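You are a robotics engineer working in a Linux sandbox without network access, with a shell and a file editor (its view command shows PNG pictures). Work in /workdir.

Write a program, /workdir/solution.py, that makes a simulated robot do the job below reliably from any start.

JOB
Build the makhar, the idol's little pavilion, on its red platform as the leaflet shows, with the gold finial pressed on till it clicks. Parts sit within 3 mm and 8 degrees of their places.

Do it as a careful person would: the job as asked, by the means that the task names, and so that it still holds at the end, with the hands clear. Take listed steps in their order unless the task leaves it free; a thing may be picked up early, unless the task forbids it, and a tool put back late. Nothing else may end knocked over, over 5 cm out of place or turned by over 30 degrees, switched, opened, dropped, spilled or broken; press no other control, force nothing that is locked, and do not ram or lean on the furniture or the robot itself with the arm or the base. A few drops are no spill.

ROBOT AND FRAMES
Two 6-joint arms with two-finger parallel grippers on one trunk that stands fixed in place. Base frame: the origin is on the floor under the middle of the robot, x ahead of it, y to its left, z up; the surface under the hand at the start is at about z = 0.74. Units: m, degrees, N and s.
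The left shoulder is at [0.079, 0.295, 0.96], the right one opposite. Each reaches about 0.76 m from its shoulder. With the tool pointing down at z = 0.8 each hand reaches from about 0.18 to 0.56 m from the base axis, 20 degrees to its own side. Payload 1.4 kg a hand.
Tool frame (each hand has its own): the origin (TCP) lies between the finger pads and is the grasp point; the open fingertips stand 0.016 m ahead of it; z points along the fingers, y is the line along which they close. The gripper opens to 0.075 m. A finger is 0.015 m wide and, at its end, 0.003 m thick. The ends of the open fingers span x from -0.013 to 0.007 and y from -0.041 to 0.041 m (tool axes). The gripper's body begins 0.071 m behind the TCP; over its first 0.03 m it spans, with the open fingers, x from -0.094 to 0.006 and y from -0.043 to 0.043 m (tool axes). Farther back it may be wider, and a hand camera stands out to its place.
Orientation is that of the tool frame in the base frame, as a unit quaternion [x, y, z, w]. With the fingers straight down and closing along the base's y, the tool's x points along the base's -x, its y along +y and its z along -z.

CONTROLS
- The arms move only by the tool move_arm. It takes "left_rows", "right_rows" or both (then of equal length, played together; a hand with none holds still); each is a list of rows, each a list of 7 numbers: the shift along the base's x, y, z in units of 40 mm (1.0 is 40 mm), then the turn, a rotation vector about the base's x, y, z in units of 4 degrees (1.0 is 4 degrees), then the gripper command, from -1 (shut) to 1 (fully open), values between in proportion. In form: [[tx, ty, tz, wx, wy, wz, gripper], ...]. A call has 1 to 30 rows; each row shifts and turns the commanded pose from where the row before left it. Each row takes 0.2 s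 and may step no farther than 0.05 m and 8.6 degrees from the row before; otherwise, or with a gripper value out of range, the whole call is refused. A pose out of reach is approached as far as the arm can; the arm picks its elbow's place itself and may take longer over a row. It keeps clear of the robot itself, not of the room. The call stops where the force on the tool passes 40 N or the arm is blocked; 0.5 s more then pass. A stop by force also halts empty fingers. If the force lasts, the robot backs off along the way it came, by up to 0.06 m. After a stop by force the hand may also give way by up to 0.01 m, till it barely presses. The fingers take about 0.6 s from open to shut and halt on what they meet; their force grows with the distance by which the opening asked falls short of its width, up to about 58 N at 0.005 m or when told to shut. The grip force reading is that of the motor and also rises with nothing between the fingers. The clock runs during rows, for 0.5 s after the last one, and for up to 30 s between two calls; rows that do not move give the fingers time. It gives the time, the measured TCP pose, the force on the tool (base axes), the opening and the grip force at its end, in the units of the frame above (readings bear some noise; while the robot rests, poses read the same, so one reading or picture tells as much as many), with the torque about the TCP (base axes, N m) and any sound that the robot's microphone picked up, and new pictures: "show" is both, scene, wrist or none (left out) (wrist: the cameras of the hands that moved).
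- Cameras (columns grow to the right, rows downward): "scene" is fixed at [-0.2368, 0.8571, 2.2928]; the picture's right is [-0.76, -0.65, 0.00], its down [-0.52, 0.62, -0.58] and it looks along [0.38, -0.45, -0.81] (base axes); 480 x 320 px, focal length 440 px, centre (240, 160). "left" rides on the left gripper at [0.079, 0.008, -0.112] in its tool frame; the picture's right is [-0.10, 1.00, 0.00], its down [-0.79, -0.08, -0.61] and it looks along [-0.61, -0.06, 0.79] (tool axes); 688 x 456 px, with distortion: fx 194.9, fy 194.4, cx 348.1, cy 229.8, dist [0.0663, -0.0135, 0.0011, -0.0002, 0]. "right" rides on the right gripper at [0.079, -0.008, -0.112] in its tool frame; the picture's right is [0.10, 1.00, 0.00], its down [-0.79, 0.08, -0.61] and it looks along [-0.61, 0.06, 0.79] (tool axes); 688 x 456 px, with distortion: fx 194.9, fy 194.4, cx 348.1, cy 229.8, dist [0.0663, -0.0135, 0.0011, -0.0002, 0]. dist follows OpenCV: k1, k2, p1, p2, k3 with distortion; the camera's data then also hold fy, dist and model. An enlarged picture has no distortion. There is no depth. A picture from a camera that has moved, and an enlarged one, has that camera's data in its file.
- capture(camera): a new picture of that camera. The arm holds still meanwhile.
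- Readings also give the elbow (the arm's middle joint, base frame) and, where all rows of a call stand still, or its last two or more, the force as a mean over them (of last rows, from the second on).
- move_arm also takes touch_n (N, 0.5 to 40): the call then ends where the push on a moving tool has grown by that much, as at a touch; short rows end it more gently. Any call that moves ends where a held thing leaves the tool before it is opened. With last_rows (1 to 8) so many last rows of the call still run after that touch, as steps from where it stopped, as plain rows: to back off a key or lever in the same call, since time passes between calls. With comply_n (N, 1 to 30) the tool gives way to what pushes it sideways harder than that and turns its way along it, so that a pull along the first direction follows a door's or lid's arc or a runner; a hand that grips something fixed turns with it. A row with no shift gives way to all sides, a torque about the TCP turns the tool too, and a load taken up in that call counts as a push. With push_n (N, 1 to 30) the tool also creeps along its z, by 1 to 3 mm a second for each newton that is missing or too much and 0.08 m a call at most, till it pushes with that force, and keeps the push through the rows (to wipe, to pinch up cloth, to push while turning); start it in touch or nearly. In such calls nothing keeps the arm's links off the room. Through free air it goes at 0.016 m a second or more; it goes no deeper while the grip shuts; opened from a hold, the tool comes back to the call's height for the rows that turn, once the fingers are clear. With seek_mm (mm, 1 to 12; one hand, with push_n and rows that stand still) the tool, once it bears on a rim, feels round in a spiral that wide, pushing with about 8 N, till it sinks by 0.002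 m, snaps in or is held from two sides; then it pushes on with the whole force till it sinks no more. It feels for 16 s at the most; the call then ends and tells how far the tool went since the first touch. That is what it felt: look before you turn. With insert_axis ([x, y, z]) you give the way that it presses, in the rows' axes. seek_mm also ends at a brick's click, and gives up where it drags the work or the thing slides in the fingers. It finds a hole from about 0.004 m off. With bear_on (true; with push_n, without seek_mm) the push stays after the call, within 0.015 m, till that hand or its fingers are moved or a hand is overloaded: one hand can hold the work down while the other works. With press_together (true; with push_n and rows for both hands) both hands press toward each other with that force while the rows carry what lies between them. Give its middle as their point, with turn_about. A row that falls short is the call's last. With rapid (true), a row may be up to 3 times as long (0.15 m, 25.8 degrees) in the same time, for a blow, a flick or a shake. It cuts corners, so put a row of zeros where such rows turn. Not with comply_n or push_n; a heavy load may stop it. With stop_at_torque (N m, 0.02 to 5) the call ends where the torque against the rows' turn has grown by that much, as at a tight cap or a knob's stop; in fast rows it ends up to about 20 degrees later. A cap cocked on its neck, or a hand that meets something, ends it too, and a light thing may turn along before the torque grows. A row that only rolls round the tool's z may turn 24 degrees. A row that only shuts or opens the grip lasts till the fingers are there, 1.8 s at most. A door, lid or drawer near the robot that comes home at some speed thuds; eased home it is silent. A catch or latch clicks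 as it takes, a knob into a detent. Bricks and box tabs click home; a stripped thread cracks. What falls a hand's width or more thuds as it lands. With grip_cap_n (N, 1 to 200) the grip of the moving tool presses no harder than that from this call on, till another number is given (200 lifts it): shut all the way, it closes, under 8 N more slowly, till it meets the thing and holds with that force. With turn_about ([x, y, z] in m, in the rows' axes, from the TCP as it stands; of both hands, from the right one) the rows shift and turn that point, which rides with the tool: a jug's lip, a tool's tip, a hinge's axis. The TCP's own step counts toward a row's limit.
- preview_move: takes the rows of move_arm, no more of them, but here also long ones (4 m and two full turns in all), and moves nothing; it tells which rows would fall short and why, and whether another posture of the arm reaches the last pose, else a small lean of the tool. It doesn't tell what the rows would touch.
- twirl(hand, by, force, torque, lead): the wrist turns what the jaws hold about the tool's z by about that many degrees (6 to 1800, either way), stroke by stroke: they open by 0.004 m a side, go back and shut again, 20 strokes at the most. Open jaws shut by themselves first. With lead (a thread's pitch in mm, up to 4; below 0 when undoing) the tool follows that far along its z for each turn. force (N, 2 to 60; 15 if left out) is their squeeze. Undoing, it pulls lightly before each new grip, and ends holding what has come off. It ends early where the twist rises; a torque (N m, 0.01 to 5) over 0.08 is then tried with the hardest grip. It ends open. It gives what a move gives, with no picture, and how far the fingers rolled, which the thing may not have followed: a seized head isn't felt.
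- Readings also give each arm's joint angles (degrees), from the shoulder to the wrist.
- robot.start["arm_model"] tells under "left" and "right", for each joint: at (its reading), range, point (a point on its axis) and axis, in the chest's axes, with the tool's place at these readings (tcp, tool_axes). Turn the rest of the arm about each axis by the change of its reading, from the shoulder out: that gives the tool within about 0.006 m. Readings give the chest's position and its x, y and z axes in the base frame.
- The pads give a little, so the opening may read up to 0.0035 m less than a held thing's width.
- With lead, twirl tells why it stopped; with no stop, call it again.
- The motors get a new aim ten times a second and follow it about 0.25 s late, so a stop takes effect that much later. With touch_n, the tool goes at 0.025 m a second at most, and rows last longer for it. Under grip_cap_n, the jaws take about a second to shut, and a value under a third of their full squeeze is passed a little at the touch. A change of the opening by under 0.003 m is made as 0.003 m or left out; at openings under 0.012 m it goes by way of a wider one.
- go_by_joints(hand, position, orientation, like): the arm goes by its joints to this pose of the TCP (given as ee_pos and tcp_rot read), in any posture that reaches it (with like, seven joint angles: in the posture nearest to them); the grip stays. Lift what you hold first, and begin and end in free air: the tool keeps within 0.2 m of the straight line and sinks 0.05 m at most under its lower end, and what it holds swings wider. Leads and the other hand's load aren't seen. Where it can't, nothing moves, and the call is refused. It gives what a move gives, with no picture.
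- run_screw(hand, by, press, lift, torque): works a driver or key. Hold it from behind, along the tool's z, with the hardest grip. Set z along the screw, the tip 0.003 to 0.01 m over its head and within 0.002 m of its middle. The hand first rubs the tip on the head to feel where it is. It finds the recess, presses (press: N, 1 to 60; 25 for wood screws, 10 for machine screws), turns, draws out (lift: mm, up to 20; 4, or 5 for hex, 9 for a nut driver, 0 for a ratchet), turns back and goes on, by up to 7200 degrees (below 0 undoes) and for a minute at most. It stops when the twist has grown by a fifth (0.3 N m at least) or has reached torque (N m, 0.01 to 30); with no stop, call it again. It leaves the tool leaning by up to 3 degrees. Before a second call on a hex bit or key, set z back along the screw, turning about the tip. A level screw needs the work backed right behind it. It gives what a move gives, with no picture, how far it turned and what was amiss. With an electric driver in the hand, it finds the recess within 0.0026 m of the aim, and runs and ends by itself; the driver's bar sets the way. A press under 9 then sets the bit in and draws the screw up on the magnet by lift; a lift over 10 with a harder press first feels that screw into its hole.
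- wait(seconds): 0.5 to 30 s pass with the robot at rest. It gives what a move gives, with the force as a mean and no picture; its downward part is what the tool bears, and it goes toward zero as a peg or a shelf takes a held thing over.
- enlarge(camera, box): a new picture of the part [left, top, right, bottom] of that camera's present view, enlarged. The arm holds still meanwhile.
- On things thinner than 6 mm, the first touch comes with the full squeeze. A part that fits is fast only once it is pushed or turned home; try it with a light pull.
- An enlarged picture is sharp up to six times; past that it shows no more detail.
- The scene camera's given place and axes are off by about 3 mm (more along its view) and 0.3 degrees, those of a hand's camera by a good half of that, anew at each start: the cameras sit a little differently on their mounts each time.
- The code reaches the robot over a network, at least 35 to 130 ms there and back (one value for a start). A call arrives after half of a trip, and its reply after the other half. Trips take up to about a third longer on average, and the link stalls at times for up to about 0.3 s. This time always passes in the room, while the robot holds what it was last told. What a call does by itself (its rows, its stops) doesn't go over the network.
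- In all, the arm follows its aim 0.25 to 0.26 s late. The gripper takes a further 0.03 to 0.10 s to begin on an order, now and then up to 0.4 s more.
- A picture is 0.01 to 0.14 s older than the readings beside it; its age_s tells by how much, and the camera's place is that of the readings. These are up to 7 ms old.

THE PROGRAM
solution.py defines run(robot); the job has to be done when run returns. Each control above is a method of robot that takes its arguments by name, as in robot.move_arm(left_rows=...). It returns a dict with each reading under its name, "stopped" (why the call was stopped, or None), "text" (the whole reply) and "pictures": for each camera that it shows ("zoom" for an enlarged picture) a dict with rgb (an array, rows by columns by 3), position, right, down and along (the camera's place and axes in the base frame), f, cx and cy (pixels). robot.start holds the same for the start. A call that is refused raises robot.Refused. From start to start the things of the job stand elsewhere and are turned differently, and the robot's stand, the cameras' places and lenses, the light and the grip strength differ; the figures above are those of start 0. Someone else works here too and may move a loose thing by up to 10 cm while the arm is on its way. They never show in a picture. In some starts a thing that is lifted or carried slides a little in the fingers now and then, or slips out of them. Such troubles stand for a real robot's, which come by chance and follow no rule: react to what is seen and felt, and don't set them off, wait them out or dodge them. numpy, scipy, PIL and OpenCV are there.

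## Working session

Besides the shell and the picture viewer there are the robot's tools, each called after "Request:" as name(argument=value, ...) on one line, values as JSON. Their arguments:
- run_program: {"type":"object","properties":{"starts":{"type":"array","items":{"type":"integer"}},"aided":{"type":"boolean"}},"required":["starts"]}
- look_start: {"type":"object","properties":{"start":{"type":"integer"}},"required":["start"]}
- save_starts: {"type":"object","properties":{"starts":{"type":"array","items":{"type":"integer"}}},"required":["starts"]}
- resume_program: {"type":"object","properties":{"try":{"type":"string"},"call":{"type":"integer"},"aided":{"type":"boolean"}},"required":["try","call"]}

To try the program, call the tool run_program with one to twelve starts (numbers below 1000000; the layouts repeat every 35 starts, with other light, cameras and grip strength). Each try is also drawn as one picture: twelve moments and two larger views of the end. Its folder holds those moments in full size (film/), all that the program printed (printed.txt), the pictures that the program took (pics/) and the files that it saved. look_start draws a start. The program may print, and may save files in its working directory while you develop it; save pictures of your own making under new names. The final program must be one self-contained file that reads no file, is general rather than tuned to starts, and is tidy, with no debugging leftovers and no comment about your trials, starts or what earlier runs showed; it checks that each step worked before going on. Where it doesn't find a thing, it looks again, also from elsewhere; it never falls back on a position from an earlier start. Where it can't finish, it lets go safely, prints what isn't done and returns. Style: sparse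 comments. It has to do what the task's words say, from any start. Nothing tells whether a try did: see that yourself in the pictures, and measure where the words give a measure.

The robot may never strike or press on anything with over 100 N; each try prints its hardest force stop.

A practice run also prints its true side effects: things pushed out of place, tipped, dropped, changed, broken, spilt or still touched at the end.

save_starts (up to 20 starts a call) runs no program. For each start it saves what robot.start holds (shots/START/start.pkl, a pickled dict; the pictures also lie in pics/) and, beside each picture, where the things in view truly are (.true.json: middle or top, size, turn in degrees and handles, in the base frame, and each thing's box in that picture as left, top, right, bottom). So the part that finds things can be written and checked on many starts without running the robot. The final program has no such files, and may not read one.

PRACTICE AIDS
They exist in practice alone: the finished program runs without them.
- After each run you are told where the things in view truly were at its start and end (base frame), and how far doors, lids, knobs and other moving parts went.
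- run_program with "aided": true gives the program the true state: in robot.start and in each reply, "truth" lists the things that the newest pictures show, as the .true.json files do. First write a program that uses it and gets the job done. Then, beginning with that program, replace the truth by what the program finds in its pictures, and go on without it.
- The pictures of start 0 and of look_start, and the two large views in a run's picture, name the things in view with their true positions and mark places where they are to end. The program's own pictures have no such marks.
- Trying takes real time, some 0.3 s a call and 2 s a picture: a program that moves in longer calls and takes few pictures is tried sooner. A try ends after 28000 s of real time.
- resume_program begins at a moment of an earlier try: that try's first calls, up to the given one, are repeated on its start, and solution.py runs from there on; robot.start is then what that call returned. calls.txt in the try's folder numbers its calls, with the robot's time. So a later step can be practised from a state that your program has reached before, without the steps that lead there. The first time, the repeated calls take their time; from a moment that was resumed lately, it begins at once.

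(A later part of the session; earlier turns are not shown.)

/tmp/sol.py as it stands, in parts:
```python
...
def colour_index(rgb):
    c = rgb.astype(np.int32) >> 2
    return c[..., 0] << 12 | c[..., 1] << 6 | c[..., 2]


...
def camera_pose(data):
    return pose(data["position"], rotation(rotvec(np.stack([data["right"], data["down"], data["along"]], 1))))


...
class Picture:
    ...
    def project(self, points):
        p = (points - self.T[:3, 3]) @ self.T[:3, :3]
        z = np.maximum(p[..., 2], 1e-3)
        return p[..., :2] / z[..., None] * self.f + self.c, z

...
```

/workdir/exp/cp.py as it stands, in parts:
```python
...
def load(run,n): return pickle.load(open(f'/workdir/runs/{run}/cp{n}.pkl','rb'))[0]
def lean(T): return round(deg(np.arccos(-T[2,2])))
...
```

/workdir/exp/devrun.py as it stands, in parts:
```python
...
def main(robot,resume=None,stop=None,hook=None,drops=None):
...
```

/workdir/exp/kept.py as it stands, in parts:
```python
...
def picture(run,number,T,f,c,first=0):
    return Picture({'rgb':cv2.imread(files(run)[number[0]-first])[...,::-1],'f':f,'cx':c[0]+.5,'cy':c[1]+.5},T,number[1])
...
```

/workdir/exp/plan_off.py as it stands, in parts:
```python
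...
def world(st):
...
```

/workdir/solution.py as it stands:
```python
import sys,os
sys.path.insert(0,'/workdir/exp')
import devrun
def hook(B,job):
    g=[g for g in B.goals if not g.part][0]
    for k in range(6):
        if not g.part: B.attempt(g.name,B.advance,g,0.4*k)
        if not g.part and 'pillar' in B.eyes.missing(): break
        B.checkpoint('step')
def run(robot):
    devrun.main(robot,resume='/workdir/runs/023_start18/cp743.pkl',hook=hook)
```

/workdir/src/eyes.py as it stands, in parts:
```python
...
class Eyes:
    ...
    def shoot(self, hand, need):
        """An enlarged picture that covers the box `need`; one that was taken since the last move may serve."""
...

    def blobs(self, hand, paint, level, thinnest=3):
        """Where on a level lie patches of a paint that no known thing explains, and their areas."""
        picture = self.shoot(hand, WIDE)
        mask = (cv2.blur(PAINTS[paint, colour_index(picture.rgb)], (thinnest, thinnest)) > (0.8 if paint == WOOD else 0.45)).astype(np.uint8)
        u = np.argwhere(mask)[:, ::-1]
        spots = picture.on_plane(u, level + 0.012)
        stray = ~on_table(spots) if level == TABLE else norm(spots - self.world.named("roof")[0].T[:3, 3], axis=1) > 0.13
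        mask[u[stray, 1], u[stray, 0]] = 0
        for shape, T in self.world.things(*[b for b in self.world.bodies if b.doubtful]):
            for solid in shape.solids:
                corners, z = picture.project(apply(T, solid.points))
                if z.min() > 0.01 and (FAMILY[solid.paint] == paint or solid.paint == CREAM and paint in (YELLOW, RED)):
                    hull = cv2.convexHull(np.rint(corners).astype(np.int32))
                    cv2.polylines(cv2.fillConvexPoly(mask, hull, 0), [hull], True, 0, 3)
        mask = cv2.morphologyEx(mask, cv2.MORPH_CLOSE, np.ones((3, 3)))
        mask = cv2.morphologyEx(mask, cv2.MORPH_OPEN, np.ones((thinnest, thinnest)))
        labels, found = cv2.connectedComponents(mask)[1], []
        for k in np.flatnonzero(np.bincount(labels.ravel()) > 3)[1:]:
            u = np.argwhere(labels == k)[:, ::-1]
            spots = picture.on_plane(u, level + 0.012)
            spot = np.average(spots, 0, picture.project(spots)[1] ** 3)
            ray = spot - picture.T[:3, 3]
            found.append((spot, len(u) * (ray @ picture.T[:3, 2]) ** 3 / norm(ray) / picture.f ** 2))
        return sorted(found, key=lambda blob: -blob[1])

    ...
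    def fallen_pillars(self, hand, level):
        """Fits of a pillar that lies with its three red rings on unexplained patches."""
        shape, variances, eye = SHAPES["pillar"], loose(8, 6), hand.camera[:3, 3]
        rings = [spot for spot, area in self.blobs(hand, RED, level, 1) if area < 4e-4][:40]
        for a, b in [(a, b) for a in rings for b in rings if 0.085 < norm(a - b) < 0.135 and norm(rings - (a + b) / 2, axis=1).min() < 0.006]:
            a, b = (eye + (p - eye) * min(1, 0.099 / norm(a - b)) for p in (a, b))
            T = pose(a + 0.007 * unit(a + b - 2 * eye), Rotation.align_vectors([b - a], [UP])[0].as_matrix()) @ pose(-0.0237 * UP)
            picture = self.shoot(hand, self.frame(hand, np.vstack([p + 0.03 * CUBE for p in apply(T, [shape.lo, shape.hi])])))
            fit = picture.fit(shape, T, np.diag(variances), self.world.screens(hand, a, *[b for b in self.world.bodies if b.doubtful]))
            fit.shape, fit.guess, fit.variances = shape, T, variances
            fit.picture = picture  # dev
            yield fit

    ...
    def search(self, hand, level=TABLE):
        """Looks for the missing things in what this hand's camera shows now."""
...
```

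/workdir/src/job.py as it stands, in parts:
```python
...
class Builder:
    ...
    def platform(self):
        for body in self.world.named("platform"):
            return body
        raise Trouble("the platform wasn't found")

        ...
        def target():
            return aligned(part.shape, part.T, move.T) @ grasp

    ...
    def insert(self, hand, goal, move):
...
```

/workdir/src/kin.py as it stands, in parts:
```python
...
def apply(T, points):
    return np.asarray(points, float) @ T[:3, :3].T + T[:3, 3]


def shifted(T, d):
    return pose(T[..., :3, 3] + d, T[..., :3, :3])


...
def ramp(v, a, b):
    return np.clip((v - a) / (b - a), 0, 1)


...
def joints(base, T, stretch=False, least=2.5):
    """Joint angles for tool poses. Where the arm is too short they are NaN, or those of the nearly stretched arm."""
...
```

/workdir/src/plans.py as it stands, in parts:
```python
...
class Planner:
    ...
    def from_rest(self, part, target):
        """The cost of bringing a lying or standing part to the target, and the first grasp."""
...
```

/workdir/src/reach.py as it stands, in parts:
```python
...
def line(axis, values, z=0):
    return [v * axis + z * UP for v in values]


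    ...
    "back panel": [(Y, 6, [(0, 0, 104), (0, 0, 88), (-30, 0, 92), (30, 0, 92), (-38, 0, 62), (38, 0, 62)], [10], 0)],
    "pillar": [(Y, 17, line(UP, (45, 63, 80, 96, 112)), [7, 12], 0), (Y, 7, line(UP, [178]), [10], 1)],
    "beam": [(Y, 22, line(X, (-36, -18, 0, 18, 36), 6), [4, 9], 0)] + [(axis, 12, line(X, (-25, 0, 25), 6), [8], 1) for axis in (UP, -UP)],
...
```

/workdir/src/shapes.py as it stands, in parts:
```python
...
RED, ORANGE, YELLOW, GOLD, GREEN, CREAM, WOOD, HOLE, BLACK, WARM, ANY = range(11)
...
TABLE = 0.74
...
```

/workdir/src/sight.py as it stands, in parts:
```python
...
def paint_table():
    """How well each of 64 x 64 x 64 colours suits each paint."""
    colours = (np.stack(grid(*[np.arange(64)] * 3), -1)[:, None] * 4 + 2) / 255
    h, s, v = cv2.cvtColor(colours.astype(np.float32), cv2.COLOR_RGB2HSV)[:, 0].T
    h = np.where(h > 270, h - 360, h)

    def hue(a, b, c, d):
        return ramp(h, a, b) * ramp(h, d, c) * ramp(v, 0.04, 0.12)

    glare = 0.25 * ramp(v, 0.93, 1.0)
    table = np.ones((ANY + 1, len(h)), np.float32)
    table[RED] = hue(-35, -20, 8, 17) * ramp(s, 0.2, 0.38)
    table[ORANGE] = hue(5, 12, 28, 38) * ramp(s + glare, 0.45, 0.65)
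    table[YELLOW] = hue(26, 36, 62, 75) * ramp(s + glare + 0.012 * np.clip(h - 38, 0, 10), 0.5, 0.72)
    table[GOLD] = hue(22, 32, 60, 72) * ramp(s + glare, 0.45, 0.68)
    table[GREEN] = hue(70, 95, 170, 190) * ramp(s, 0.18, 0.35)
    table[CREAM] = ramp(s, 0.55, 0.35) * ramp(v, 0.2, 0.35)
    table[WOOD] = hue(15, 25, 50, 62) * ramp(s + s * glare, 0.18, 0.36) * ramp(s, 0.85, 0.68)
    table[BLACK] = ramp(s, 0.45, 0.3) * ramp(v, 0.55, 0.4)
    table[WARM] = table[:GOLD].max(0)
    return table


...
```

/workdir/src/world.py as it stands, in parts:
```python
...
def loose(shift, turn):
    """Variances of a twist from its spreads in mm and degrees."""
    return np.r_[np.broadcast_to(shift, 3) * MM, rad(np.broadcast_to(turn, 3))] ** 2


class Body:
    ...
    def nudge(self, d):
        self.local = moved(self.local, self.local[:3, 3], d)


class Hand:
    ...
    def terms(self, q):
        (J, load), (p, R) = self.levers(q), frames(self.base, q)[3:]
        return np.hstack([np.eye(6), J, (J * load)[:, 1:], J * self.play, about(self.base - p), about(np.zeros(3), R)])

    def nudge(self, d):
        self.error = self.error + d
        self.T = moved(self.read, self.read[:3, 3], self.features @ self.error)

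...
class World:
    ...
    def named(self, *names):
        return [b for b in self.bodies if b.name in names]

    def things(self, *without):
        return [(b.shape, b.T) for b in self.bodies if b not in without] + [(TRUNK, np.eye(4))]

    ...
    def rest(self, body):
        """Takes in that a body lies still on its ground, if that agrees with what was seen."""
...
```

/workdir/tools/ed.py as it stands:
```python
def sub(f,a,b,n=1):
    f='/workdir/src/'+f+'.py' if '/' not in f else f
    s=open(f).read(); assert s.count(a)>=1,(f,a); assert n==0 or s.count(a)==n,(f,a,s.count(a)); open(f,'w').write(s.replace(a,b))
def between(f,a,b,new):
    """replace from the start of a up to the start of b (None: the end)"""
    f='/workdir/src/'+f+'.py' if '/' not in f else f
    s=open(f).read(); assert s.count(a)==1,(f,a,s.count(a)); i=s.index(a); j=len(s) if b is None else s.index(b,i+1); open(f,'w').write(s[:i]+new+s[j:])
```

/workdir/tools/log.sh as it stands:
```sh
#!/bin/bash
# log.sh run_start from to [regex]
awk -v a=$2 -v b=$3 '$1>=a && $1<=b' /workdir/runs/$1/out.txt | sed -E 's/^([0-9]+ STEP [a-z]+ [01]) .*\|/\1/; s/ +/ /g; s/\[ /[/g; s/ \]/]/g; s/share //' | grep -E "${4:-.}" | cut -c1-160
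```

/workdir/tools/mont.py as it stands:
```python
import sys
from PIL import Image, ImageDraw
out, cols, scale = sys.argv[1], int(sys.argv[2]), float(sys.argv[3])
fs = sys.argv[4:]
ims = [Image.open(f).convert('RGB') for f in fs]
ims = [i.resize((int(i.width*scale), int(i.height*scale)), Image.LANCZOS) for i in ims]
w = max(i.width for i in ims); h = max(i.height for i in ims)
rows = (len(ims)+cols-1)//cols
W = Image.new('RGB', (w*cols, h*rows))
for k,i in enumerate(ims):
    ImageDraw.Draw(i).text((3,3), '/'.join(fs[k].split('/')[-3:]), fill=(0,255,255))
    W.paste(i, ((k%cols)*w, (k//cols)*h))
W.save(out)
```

Request:
resume_program(try="023_start18", call=743)

```text
start 18: the program ran to its end; ended at 681 s after 184 calls; force stops 0; side effects: none; picture: runs/025_start18/film.png
truly, at the start (base frame, m): red platform middle [0.445, -0.107, 0.759], turned -91.0 degrees; yellow seat middle [0.303, 0.09, 0.761], turned -90.0 degrees; green back panel middle [0.433, -0.485, 0.812], turned 0.0 degrees; green railing middle [0.388, -0.275, 0.779], turned -90.0 degrees; green railing middle [0.388, -0.375, 0.779], turned -90.0 degrees; cream pillar middle [0.56, -0.495, 0.859], turned -90.0 degrees; cream pillar middle [0.56, -0.415, 0.859], turned -90.0 degrees; cream pillar middle [0.56, -0.335, 0.859], turned -90.0 degrees; cream pillar middle [0.56, -0.255, 0.859], turned -90.0 degrees; red beam middle [0.284, -0.325, 0.766], turned -90.0 degrees; orange arch middle [0.443, -0.33, 0.783], turned -90.0 degrees; red beam middle [0.338, -0.325, 0.766], turned -90.0 degrees; orange arch middle [0.499, -0.33, 0.783], turned -90.0 degrees; red roof middle [0.493, 0.165, 0.794], turned -90.0 degrees; yellow corner dome middle [0.273, 0.374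, 0.756], turned 147.0 degrees; yellow corner dome middle [0.351, 0.331, 0.768], turned -75.0 degrees
truly, at the end (base frame, m): red platform middle [0.445, -0.107, 0.759], turned -91.0 degrees; yellow seat middle [0.45, -0.106, 0.777], turned -91.0 degrees; green back panel middle [0.501, -0.107, 0.816], turned 89.0 degrees; green railing middle [0.445, -0.184, 0.783], turned 179.0 degrees; green railing middle [0.446, -0.029, 0.783], turned -1.0 degrees; cream pillar middle [0.501, -0.029, 0.857], turned -88.0 degrees; cream pillar middle [0.717, -0.425, 0.752], turned -105.0 degrees; cream pillar middle [0.5, -0.185, 0.857], turned -46.0 degrees; cream pillar middle [0.391, -0.028, 0.857], turned -107.0 degrees; red beam middle [0.284, -0.325, 0.766], turned -90.0 degrees; orange arch middle [0.443, -0.33, 0.783], turned -90.0 degrees; red beam middle [0.338, -0.325, 0.766], turned -90.0 degrees; orange arch middle [0.499, -0.33, 0.783], turned -90.0 degrees; red roof middle [0.493, 0.165, 0.794], turned -90.0 degrees; yellow corner dome middle [0.273, 0.374, 0.756], turned 147.0 degrees; yellow corner dome middle [0.351, 0.331, 0.768], turned -75.0 degrees
```

```bash
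cd /workdir; tools/log.sh 025_start18 0 9999 "PICK|INSERT|DOWN|TROUBLE|MISS|PLACED|TEXT|FORGET|IDENT|GAVE|PLAN|TOUR|CHECK|CRASH" | cut -c1-110 | head -50
```

```text
743 PLAN pillar []
743 TROUBLE no pillar can be brought to its place
745 TOUR left 0 
752 TOUR right 0 
758 TOUR left 1 ['pillar']
766 TOUR right 1 ['pillar']
772 TOUR left 2 ['pillar']
778 TOUR right 2 ['pillar']
782 TOUR left 3 ['pillar']
786 TOUR right 3 ['pillar']
790 TOUR left 4 ['pillar']
793 TOUR right 4 ['pillar']
797 TOUR left 5 ['pillar']
802 TOUR right 5 ['pillar']
807 TOUR left 0 
813 TOUR right 0 
819 TOUR left 1 ['pillar']
827 TOUR right 1 ['pillar']
833 TOUR left 2 ['pillar']
839 TOUR right 2 ['pillar']
843 TOUR left 3 ['pillar']
847 TOUR right 3 ['pillar']
851 TOUR left 4 ['pillar']
854 TOUR right 4 ['pillar']
858 TOUR left 5 ['pillar']
863 TOUR right 5 ['pillar']
868 TOUR left 0 
874 TOUR right 0 
880 TOUR left 1 ['pillar']
888 TOUR right 1 ['pillar']
894 TOUR left 2 ['pillar']
900 TOUR right 2 ['pillar']
904 TOUR left 3 ['pillar']
908 TOUR right 3 ['pillar']
912 TOUR left 4 ['pillar']
915 TOUR right 4 ['pillar']
919 TOUR left 5 ['pillar']
924 TOUR right 5 ['pillar']
```

```bash
cd /workdir; cat > exp/ring_off.py <<'E'
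from cp import *
import json
B=load('023_start18',743); hand=B.hands[1]; E=B.eyes
for n in (846,857,868):
    f=f'/workdir/runs/023_start18/pics/{n}_zoom'; d=json.load(open(f+'.json')); d['rgb']=cv2.imread(f+'.png')[:,:,::-1]
    lens=hand.lens; 
    hand.read=camera_pose(d)@inv(hand.mount); hand.q=joints(hand.base,hand.read); hand.features=hand.terms(hand.q); hand.nudge(0)
    pic=Picture(d,hand.camera,hand.gains); E.shoot=lambda h,need:pic
    bl=E.blobs(hand,RED,TABLE,1); print(n,len(bl),[(s[:2].round(3).tolist(),round(a*1e6)) for s,a in bl if norm(s[:2]-[.717,-.425])<.15])
    for fit in E.fallen_pillars(hand,TABLE): print('  fit',round(fit.quality,2),fit.count,round(fit.surprise),apply(fit.T,fit.shape.centre),fit.T[:3,2])
    u=pic.project(np.array([.717,-.425,.752]))[0].astype(int); m=PAINTS[RED,colour_index(pic.rgb)]
    crop=lambda im:cv2.resize(cv2.copyMakeBorder(im,99,99,99,99,0)[u[1]+39:u[1]+159,u[0]+39:u[0]+159],None,fx=3,fy=3,interpolation=0)
    cv2.imwrite(f'/tmp/r{n}.png',np.hstack([crop(pic.rgb[:,:,::-1].copy()),crop(np.uint8(np.dstack([m*255]*3)))]))
E
cd exp && python ring_off.py
```

```text
846 6 [([0.663, -0.413], 23)]
857 5 [([0.667, -0.41], 26)]
868 7 [([0.668, -0.409], 19)]
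```

```bash
cd /workdir && cat >> exp/ring_off.py <<'E'
    print([(b.name,b.T[:3,3].round(2).tolist()) for b in B.world.named('leaflet','rack')])
    for shape,T in B.world.things():
        for solid in shape.solids:
            c,z=pic.project(apply(T,solid.points))
            if z.min()>0.01 and cv2.pointPolygonTest(cv2.convexHull(np.rint(c).astype(np.int32)),(float(u[0]),float(u[1])),True)>-10: print('   covered by',shape.name,solid.paint)
E
cd exp; python ring_off.py | tail -3; python ../tools/mont.py /tmp/a.png 2 1 /tmp/r846.png /tmp/r857.png
```

```text
[('rack', [0.43, -0.38, 0.74]), ('leaflet', [0.65, -0.08, 0.74])]
868 7 [([0.668, -0.409], 19)]
[('rack', [0.43, -0.38, 0.74]), ('leaflet', [0.65, -0.08, 0.74])]
```

View /tmp/a.png

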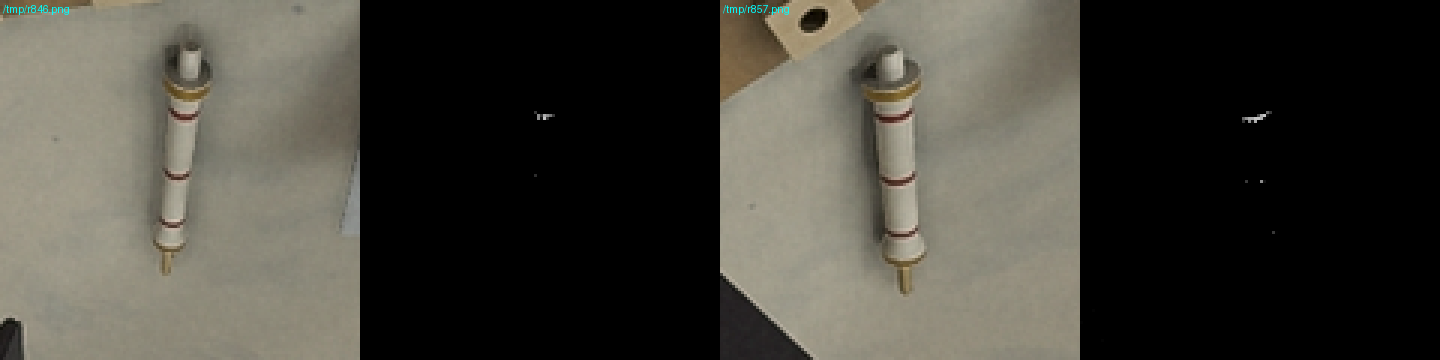

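```bash
cd /workdir && python - <<'E'
import cv2,numpy as np
im=cv2.imread('/tmp/r857.png')[::3,::3,::-1]
for y in list(range(37,43))+list(range(57,64))+list(range(75,81)): 
    c=im[y,60]; print(y,c,cv2.cvtColor(np.float32(c[None,None]/255),cv2.COLOR_RGB2HSV)[0,0].round(2),im[y,180,0])
E
```

```text
37 [193 169 159] [17.65  0.18  0.76] 0
38 [105  69  61] [10.91  0.42  0.41] 172
39 [79 42 33] [11.74  0.58  0.31] 172
40 [161 133 120] [19.02  0.25  0.63] 0
41 [189 177 161] [34.29  0.15  0.74] 0
42 [168 165 149] [50.53  0.11  0.66] 0
57 [162 158 140] [49.09  0.14  0.64] 0
58 [177 168 151] [39.23  0.15  0.69] 0
59 [172 146 132] [21.    0.23  0.67] 0
60 [77 47 36] [16.1   0.53  0.3 ] 141
61 [95 68 57] [17.37  0.4   0.37] 0
62 [198 180 166] [26.25  0.16  0.78] 0
63 [162 156 140] [43.64  0.14  0.64] 0
75 [162 156 141] [42.86  0.13  0.64] 0
76 [181 170 155] [34.62  0.14  0.71] 0
77 [158 135 122] [21.67  0.23  0.62] 0
78 [66 45 33] [21.82  0.5   0.26] 0
79 [146 127 112] [26.47  0.23  0.57] 0
80 [175 164 148] [35.56  0.15  0.69] 0
```

```bash
cd /workdir && grep -n "WARM" src/*.py | cut -c1-140; cat > /tmp/e6.py <<'E'
import sys,re; sys.path.insert(0,'/workdir/tools')
from ed import *
s=open('/workdir/src/shapes.py').read()
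m=re.search(r'WARM, ANY = range\((\d+)\)',s); sub('shapes',m.group(0),'WARM, THIN_RED, ANY = range(%d)'%(int(m.group(1))+1))
sub('sight','''    table[WARM] =''','''    table[THIN_RED] = hue(-35, -20, 22, 30) * ramp(s, 0.2, 0.3)
    table[WARM] =''')
sub('eyes','''    def blobs(self, hand, paint, level, thinnest=3):''','''    def blobs(self, hand, paint, level, thin=False):''')
sub('eyes','''        picture = self.shoot(hand, WIDE)
        mask = (cv2.blur(PAINTS[paint, colour_index(picture.rgb)], (thinnest, thinnest))''','''        picture, grain = self.shoot(hand, WIDE), (1, 1) if thin else (3, 3)
        mask = (cv2.blur(PAINTS[THIN_RED if thin else paint, colour_index(picture.rgb)], grain)''')
sub('eyes','np.ones((thinnest, thinnest))','np.ones(grain)')
E
python /tmp/e6.py; cd exp; sed -i '$ d' ring_off.py; sed -i '$ d' ring_off.py; sed -i '$ d' ring_off.py; sed -i '$ d' ring_off.py; sed -i '$ d' ring_off.py; cat >> ring_off.py <<'E'
    if n==857: keepfits=list(E.fallen_pillars(hand,TABLE))
p=B.world.add('pillar',max(keepfits,key=lambda f:f.quality).T,loose(10,5)); B.world.rest(p); print(p.centre,p.T[:3,2])
g=[g for g in B.goals if not g.part][0]; t=time.time()
for h in B.hands: h.shunned=[]
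for dx in (0,.03,.06):
    p.local=shifted(p.local,.03*X*(dx>0))
    c,m=B.planner.from_rest(p,B.planner.target(g,B.platform.T)); print(dx,c,time.time()-t,[(a.site.kind,a.hand,lean(a.tool),b.site.kind,lean(b.tool)) for a,b in getattr(B.planner,'legs',[])] if m else None)
E
python ring_off.py
```

```text
src/shapes.py:5:RED, ORANGE, YELLOW, GOLD, GREEN, CREAM, WOOD, HOLE, BLACK, WARM, ANY = range(11)
src/shapes.py:74:            return WARM if any(lo - 1 <= z <= hi + 1 for lo, hi, _ in bands) else paint
src/sight.py:26:    table[WARM] = table[:GOLD].max(0)
846 20 [([0.663, -0.412], 60), ([0.711, -0.428], 57), ([0.758, -0.442], 56)]
  fit 0.49 127 1 [ 0.726 -0.432  0.744] [ 0.952 -0.305  0.007]
  fit 0.34 144 1 [ 0.694 -0.422  0.747] [-0.952  0.301  0.048]
857 9 [([0.666, -0.41], 76), ([0.716, -0.426], 54), ([0.762, -0.441], 39)]
  fit 0.54 130 1 [ 0.723 -0.428  0.751] [ 0.953 -0.304 -0.007]
  fit 0.4 149 0 [ 0.692 -0.419  0.754] [-0.958  0.285  0.031]
868 32 [([0.667, -0.41], 59), ([0.761, -0.441], 49), ([0.715, -0.427], 48)]
  fit 0.36 124 1 [ 0.739 -0.429  0.742] [ 0.967 -0.245 -0.073]
  fit 0.35 143 3 [ 0.71  -0.425  0.731] [-0.952  0.299  0.062]
[ 0.723 -0.428  0.752] [ 0.953 -0.304 -0.007]
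0 10.275067173073273 1.2898905277252197 [('air', 'left', 53, 'goal', 68)]
0.03 inf 1.641768455505371 None
0.06 inf 1.7697432041168213 None
```

```bash
cd /workdir && cat > /tmp/e7.py <<'E'
import sys,re; sys.path.insert(0,'/workdir/tools')
from ed import *
sub('eyes','self.blobs(hand, RED, level, 1)','self.blobs(hand, RED, level, thin=True)')
sub('reach','[7, 12], 0), (Y, 7, line(UP, [178]), [10], 1)]','[7, 12], 0), (Y, 17, line(UP, [26]), [7], 2), (Y, 7, line(UP, [178]), [10], 1)]')
E
python /tmp/e7.py
```

```text
(no output)
```

Request:
resume_program(try="023_start18", call=743)

```text
start 18: the program ran to its end; ended at 669 s after 122 calls; force stops 0; side effects: none; picture: runs/026_start18/film.png
truly, at the start (base frame, m): red platform middle [0.445, -0.107, 0.759], turned -91.0 degrees; yellow seat middle [0.303, 0.09, 0.761], turned -90.0 degrees; green back panel middle [0.433, -0.485, 0.812], turned 0.0 degrees; green railing middle [0.388, -0.275, 0.779], turned -90.0 degrees; green railing middle [0.388, -0.375, 0.779], turned -90.0 degrees; cream pillar middle [0.56, -0.495, 0.859], turned -90.0 degrees; cream pillar middle [0.56, -0.415, 0.859], turned -90.0 degrees; cream pillar middle [0.56, -0.335, 0.859], turned -90.0 degrees; cream pillar middle [0.56, -0.255, 0.859], turned -90.0 degrees; red beam middle [0.284, -0.325, 0.766], turned -90.0 degrees; orange arch middle [0.443, -0.33, 0.783], turned -90.0 degrees; red beam middle [0.338, -0.325, 0.766], turned -90.0 degrees; orange arch middle [0.499, -0.33, 0.783], turned -90.0 degrees; red roof middle [0.493, 0.165, 0.794], turned -90.0 degrees; yellow corner dome middle [0.273, 0.374, 0.756], turned 147.0 degrees; yellow corner dome middle [0.351, 0.331, 0.768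], turned -75.0 degrees
truly, at the end (base frame, m): red platform middle [0.445, -0.107, 0.759], turned -91.0 degrees; yellow seat middle [0.45, -0.106, 0.777], turned -91.0 degrees; green back panel middle [0.501, -0.107, 0.816], turned 89.0 degrees; green railing middle [0.445, -0.184, 0.783], turned 179.0 degrees; green railing middle [0.446, -0.029, 0.783], turned -1.0 degrees; cream pillar middle [0.501, -0.029, 0.857], turned -89.0 degrees; cream pillar middle [0.389, -0.184, 0.857], turned -175.0 degrees; cream pillar middle [0.5, -0.185, 0.857], turned -46.0 degrees; cream pillar middle [0.391, -0.027, 0.857], turned -107.0 degrees; red beam middle [0.284, -0.325, 0.766], turned -90.0 degrees; orange arch middle [0.443, -0.33, 0.783], turned -90.0 degrees; red beam middle [0.338, -0.325, 0.766], turned -90.0 degrees; orange arch middle [0.499, -0.33, 0.783], turned -90.0 degrees; red roof middle [0.493, 0.165, 0.794], turned -90.0 degrees; yellow corner dome middle [0.273, 0.374, 0.756], turned 147.0 degrees; yellow corner dome middle [0.639, 0.214, 0.756], turned 135.0 degrees
```

```bash
cd /workdir && tools/log.sh 026_start18 0 9999 "PICK|INSERT|DOWN|TROUBLE|MISS|PLACED|TEXT|FORGET|IDENT|GAVE|PLAN|HELD|CRASH" | cut -c1-110 | head -40
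```

```text
743 PLAN pillar []
743 TROUBLE no pillar can be brought to its place
795 IDENT right [0.63 -0.4 0.76] pillar n 297 q 0.80 s 2 tilt 91 {'pillar': 0.8} #18
801 PLAN pillar [8.6]
801 PICK pillar right rest [0.69 -0.42 0.76] lean 39 grasp [-4.6 3.25 55.85] [0.65 -0.41 0.65]
814 LOOK right pillar 0.77 n 118 q 0.51 s 19 [2.91 -1.2 -2.57 -1.03 -1.44 -1.22] MISS #23
814 HELD [19.19 15.94] width 15.2
818 PICK pillar left air [0.46 0.01 1.12] lean 70 grasp [-4.64 0. 94.14] [0.97 0. -0.26]
831 HELD [2.64 0.26] width 15.9
831 INSERT pillar left [0.08 -0.06 0.03] lean 75 [-54.2 41.55 111.36 -48.06 -6.6 1.69]
865 PLACED pillar [0.92 0.11] [-0.81 0.4 -0.2 0.05 0.1 0.] 0
```

```bash
cd /workdir; cat > exp/sol_drop.py <<'E'
import sys,os
sys.path.insert(0,'/workdir/exp')
import devrun
def run(robot):
    s=int(os.getcwd().split('start')[-1])
    devrun.main(robot,drops={58:{'roof':2,'green dome':2},67:{'back panel':2,'arch':3,'orange dome':3,'finial':2}}.get(s))
E
cp exp/sol_drop.py solution.py; python tools/build.py /tmp/final.py && python -m py_compile /tmp/final.py; df -h /workdir | tail -1; du -sh runs
```

```text
2481 lines
/dev/vda        252G   20G   62G  24% /
18G	runs
```

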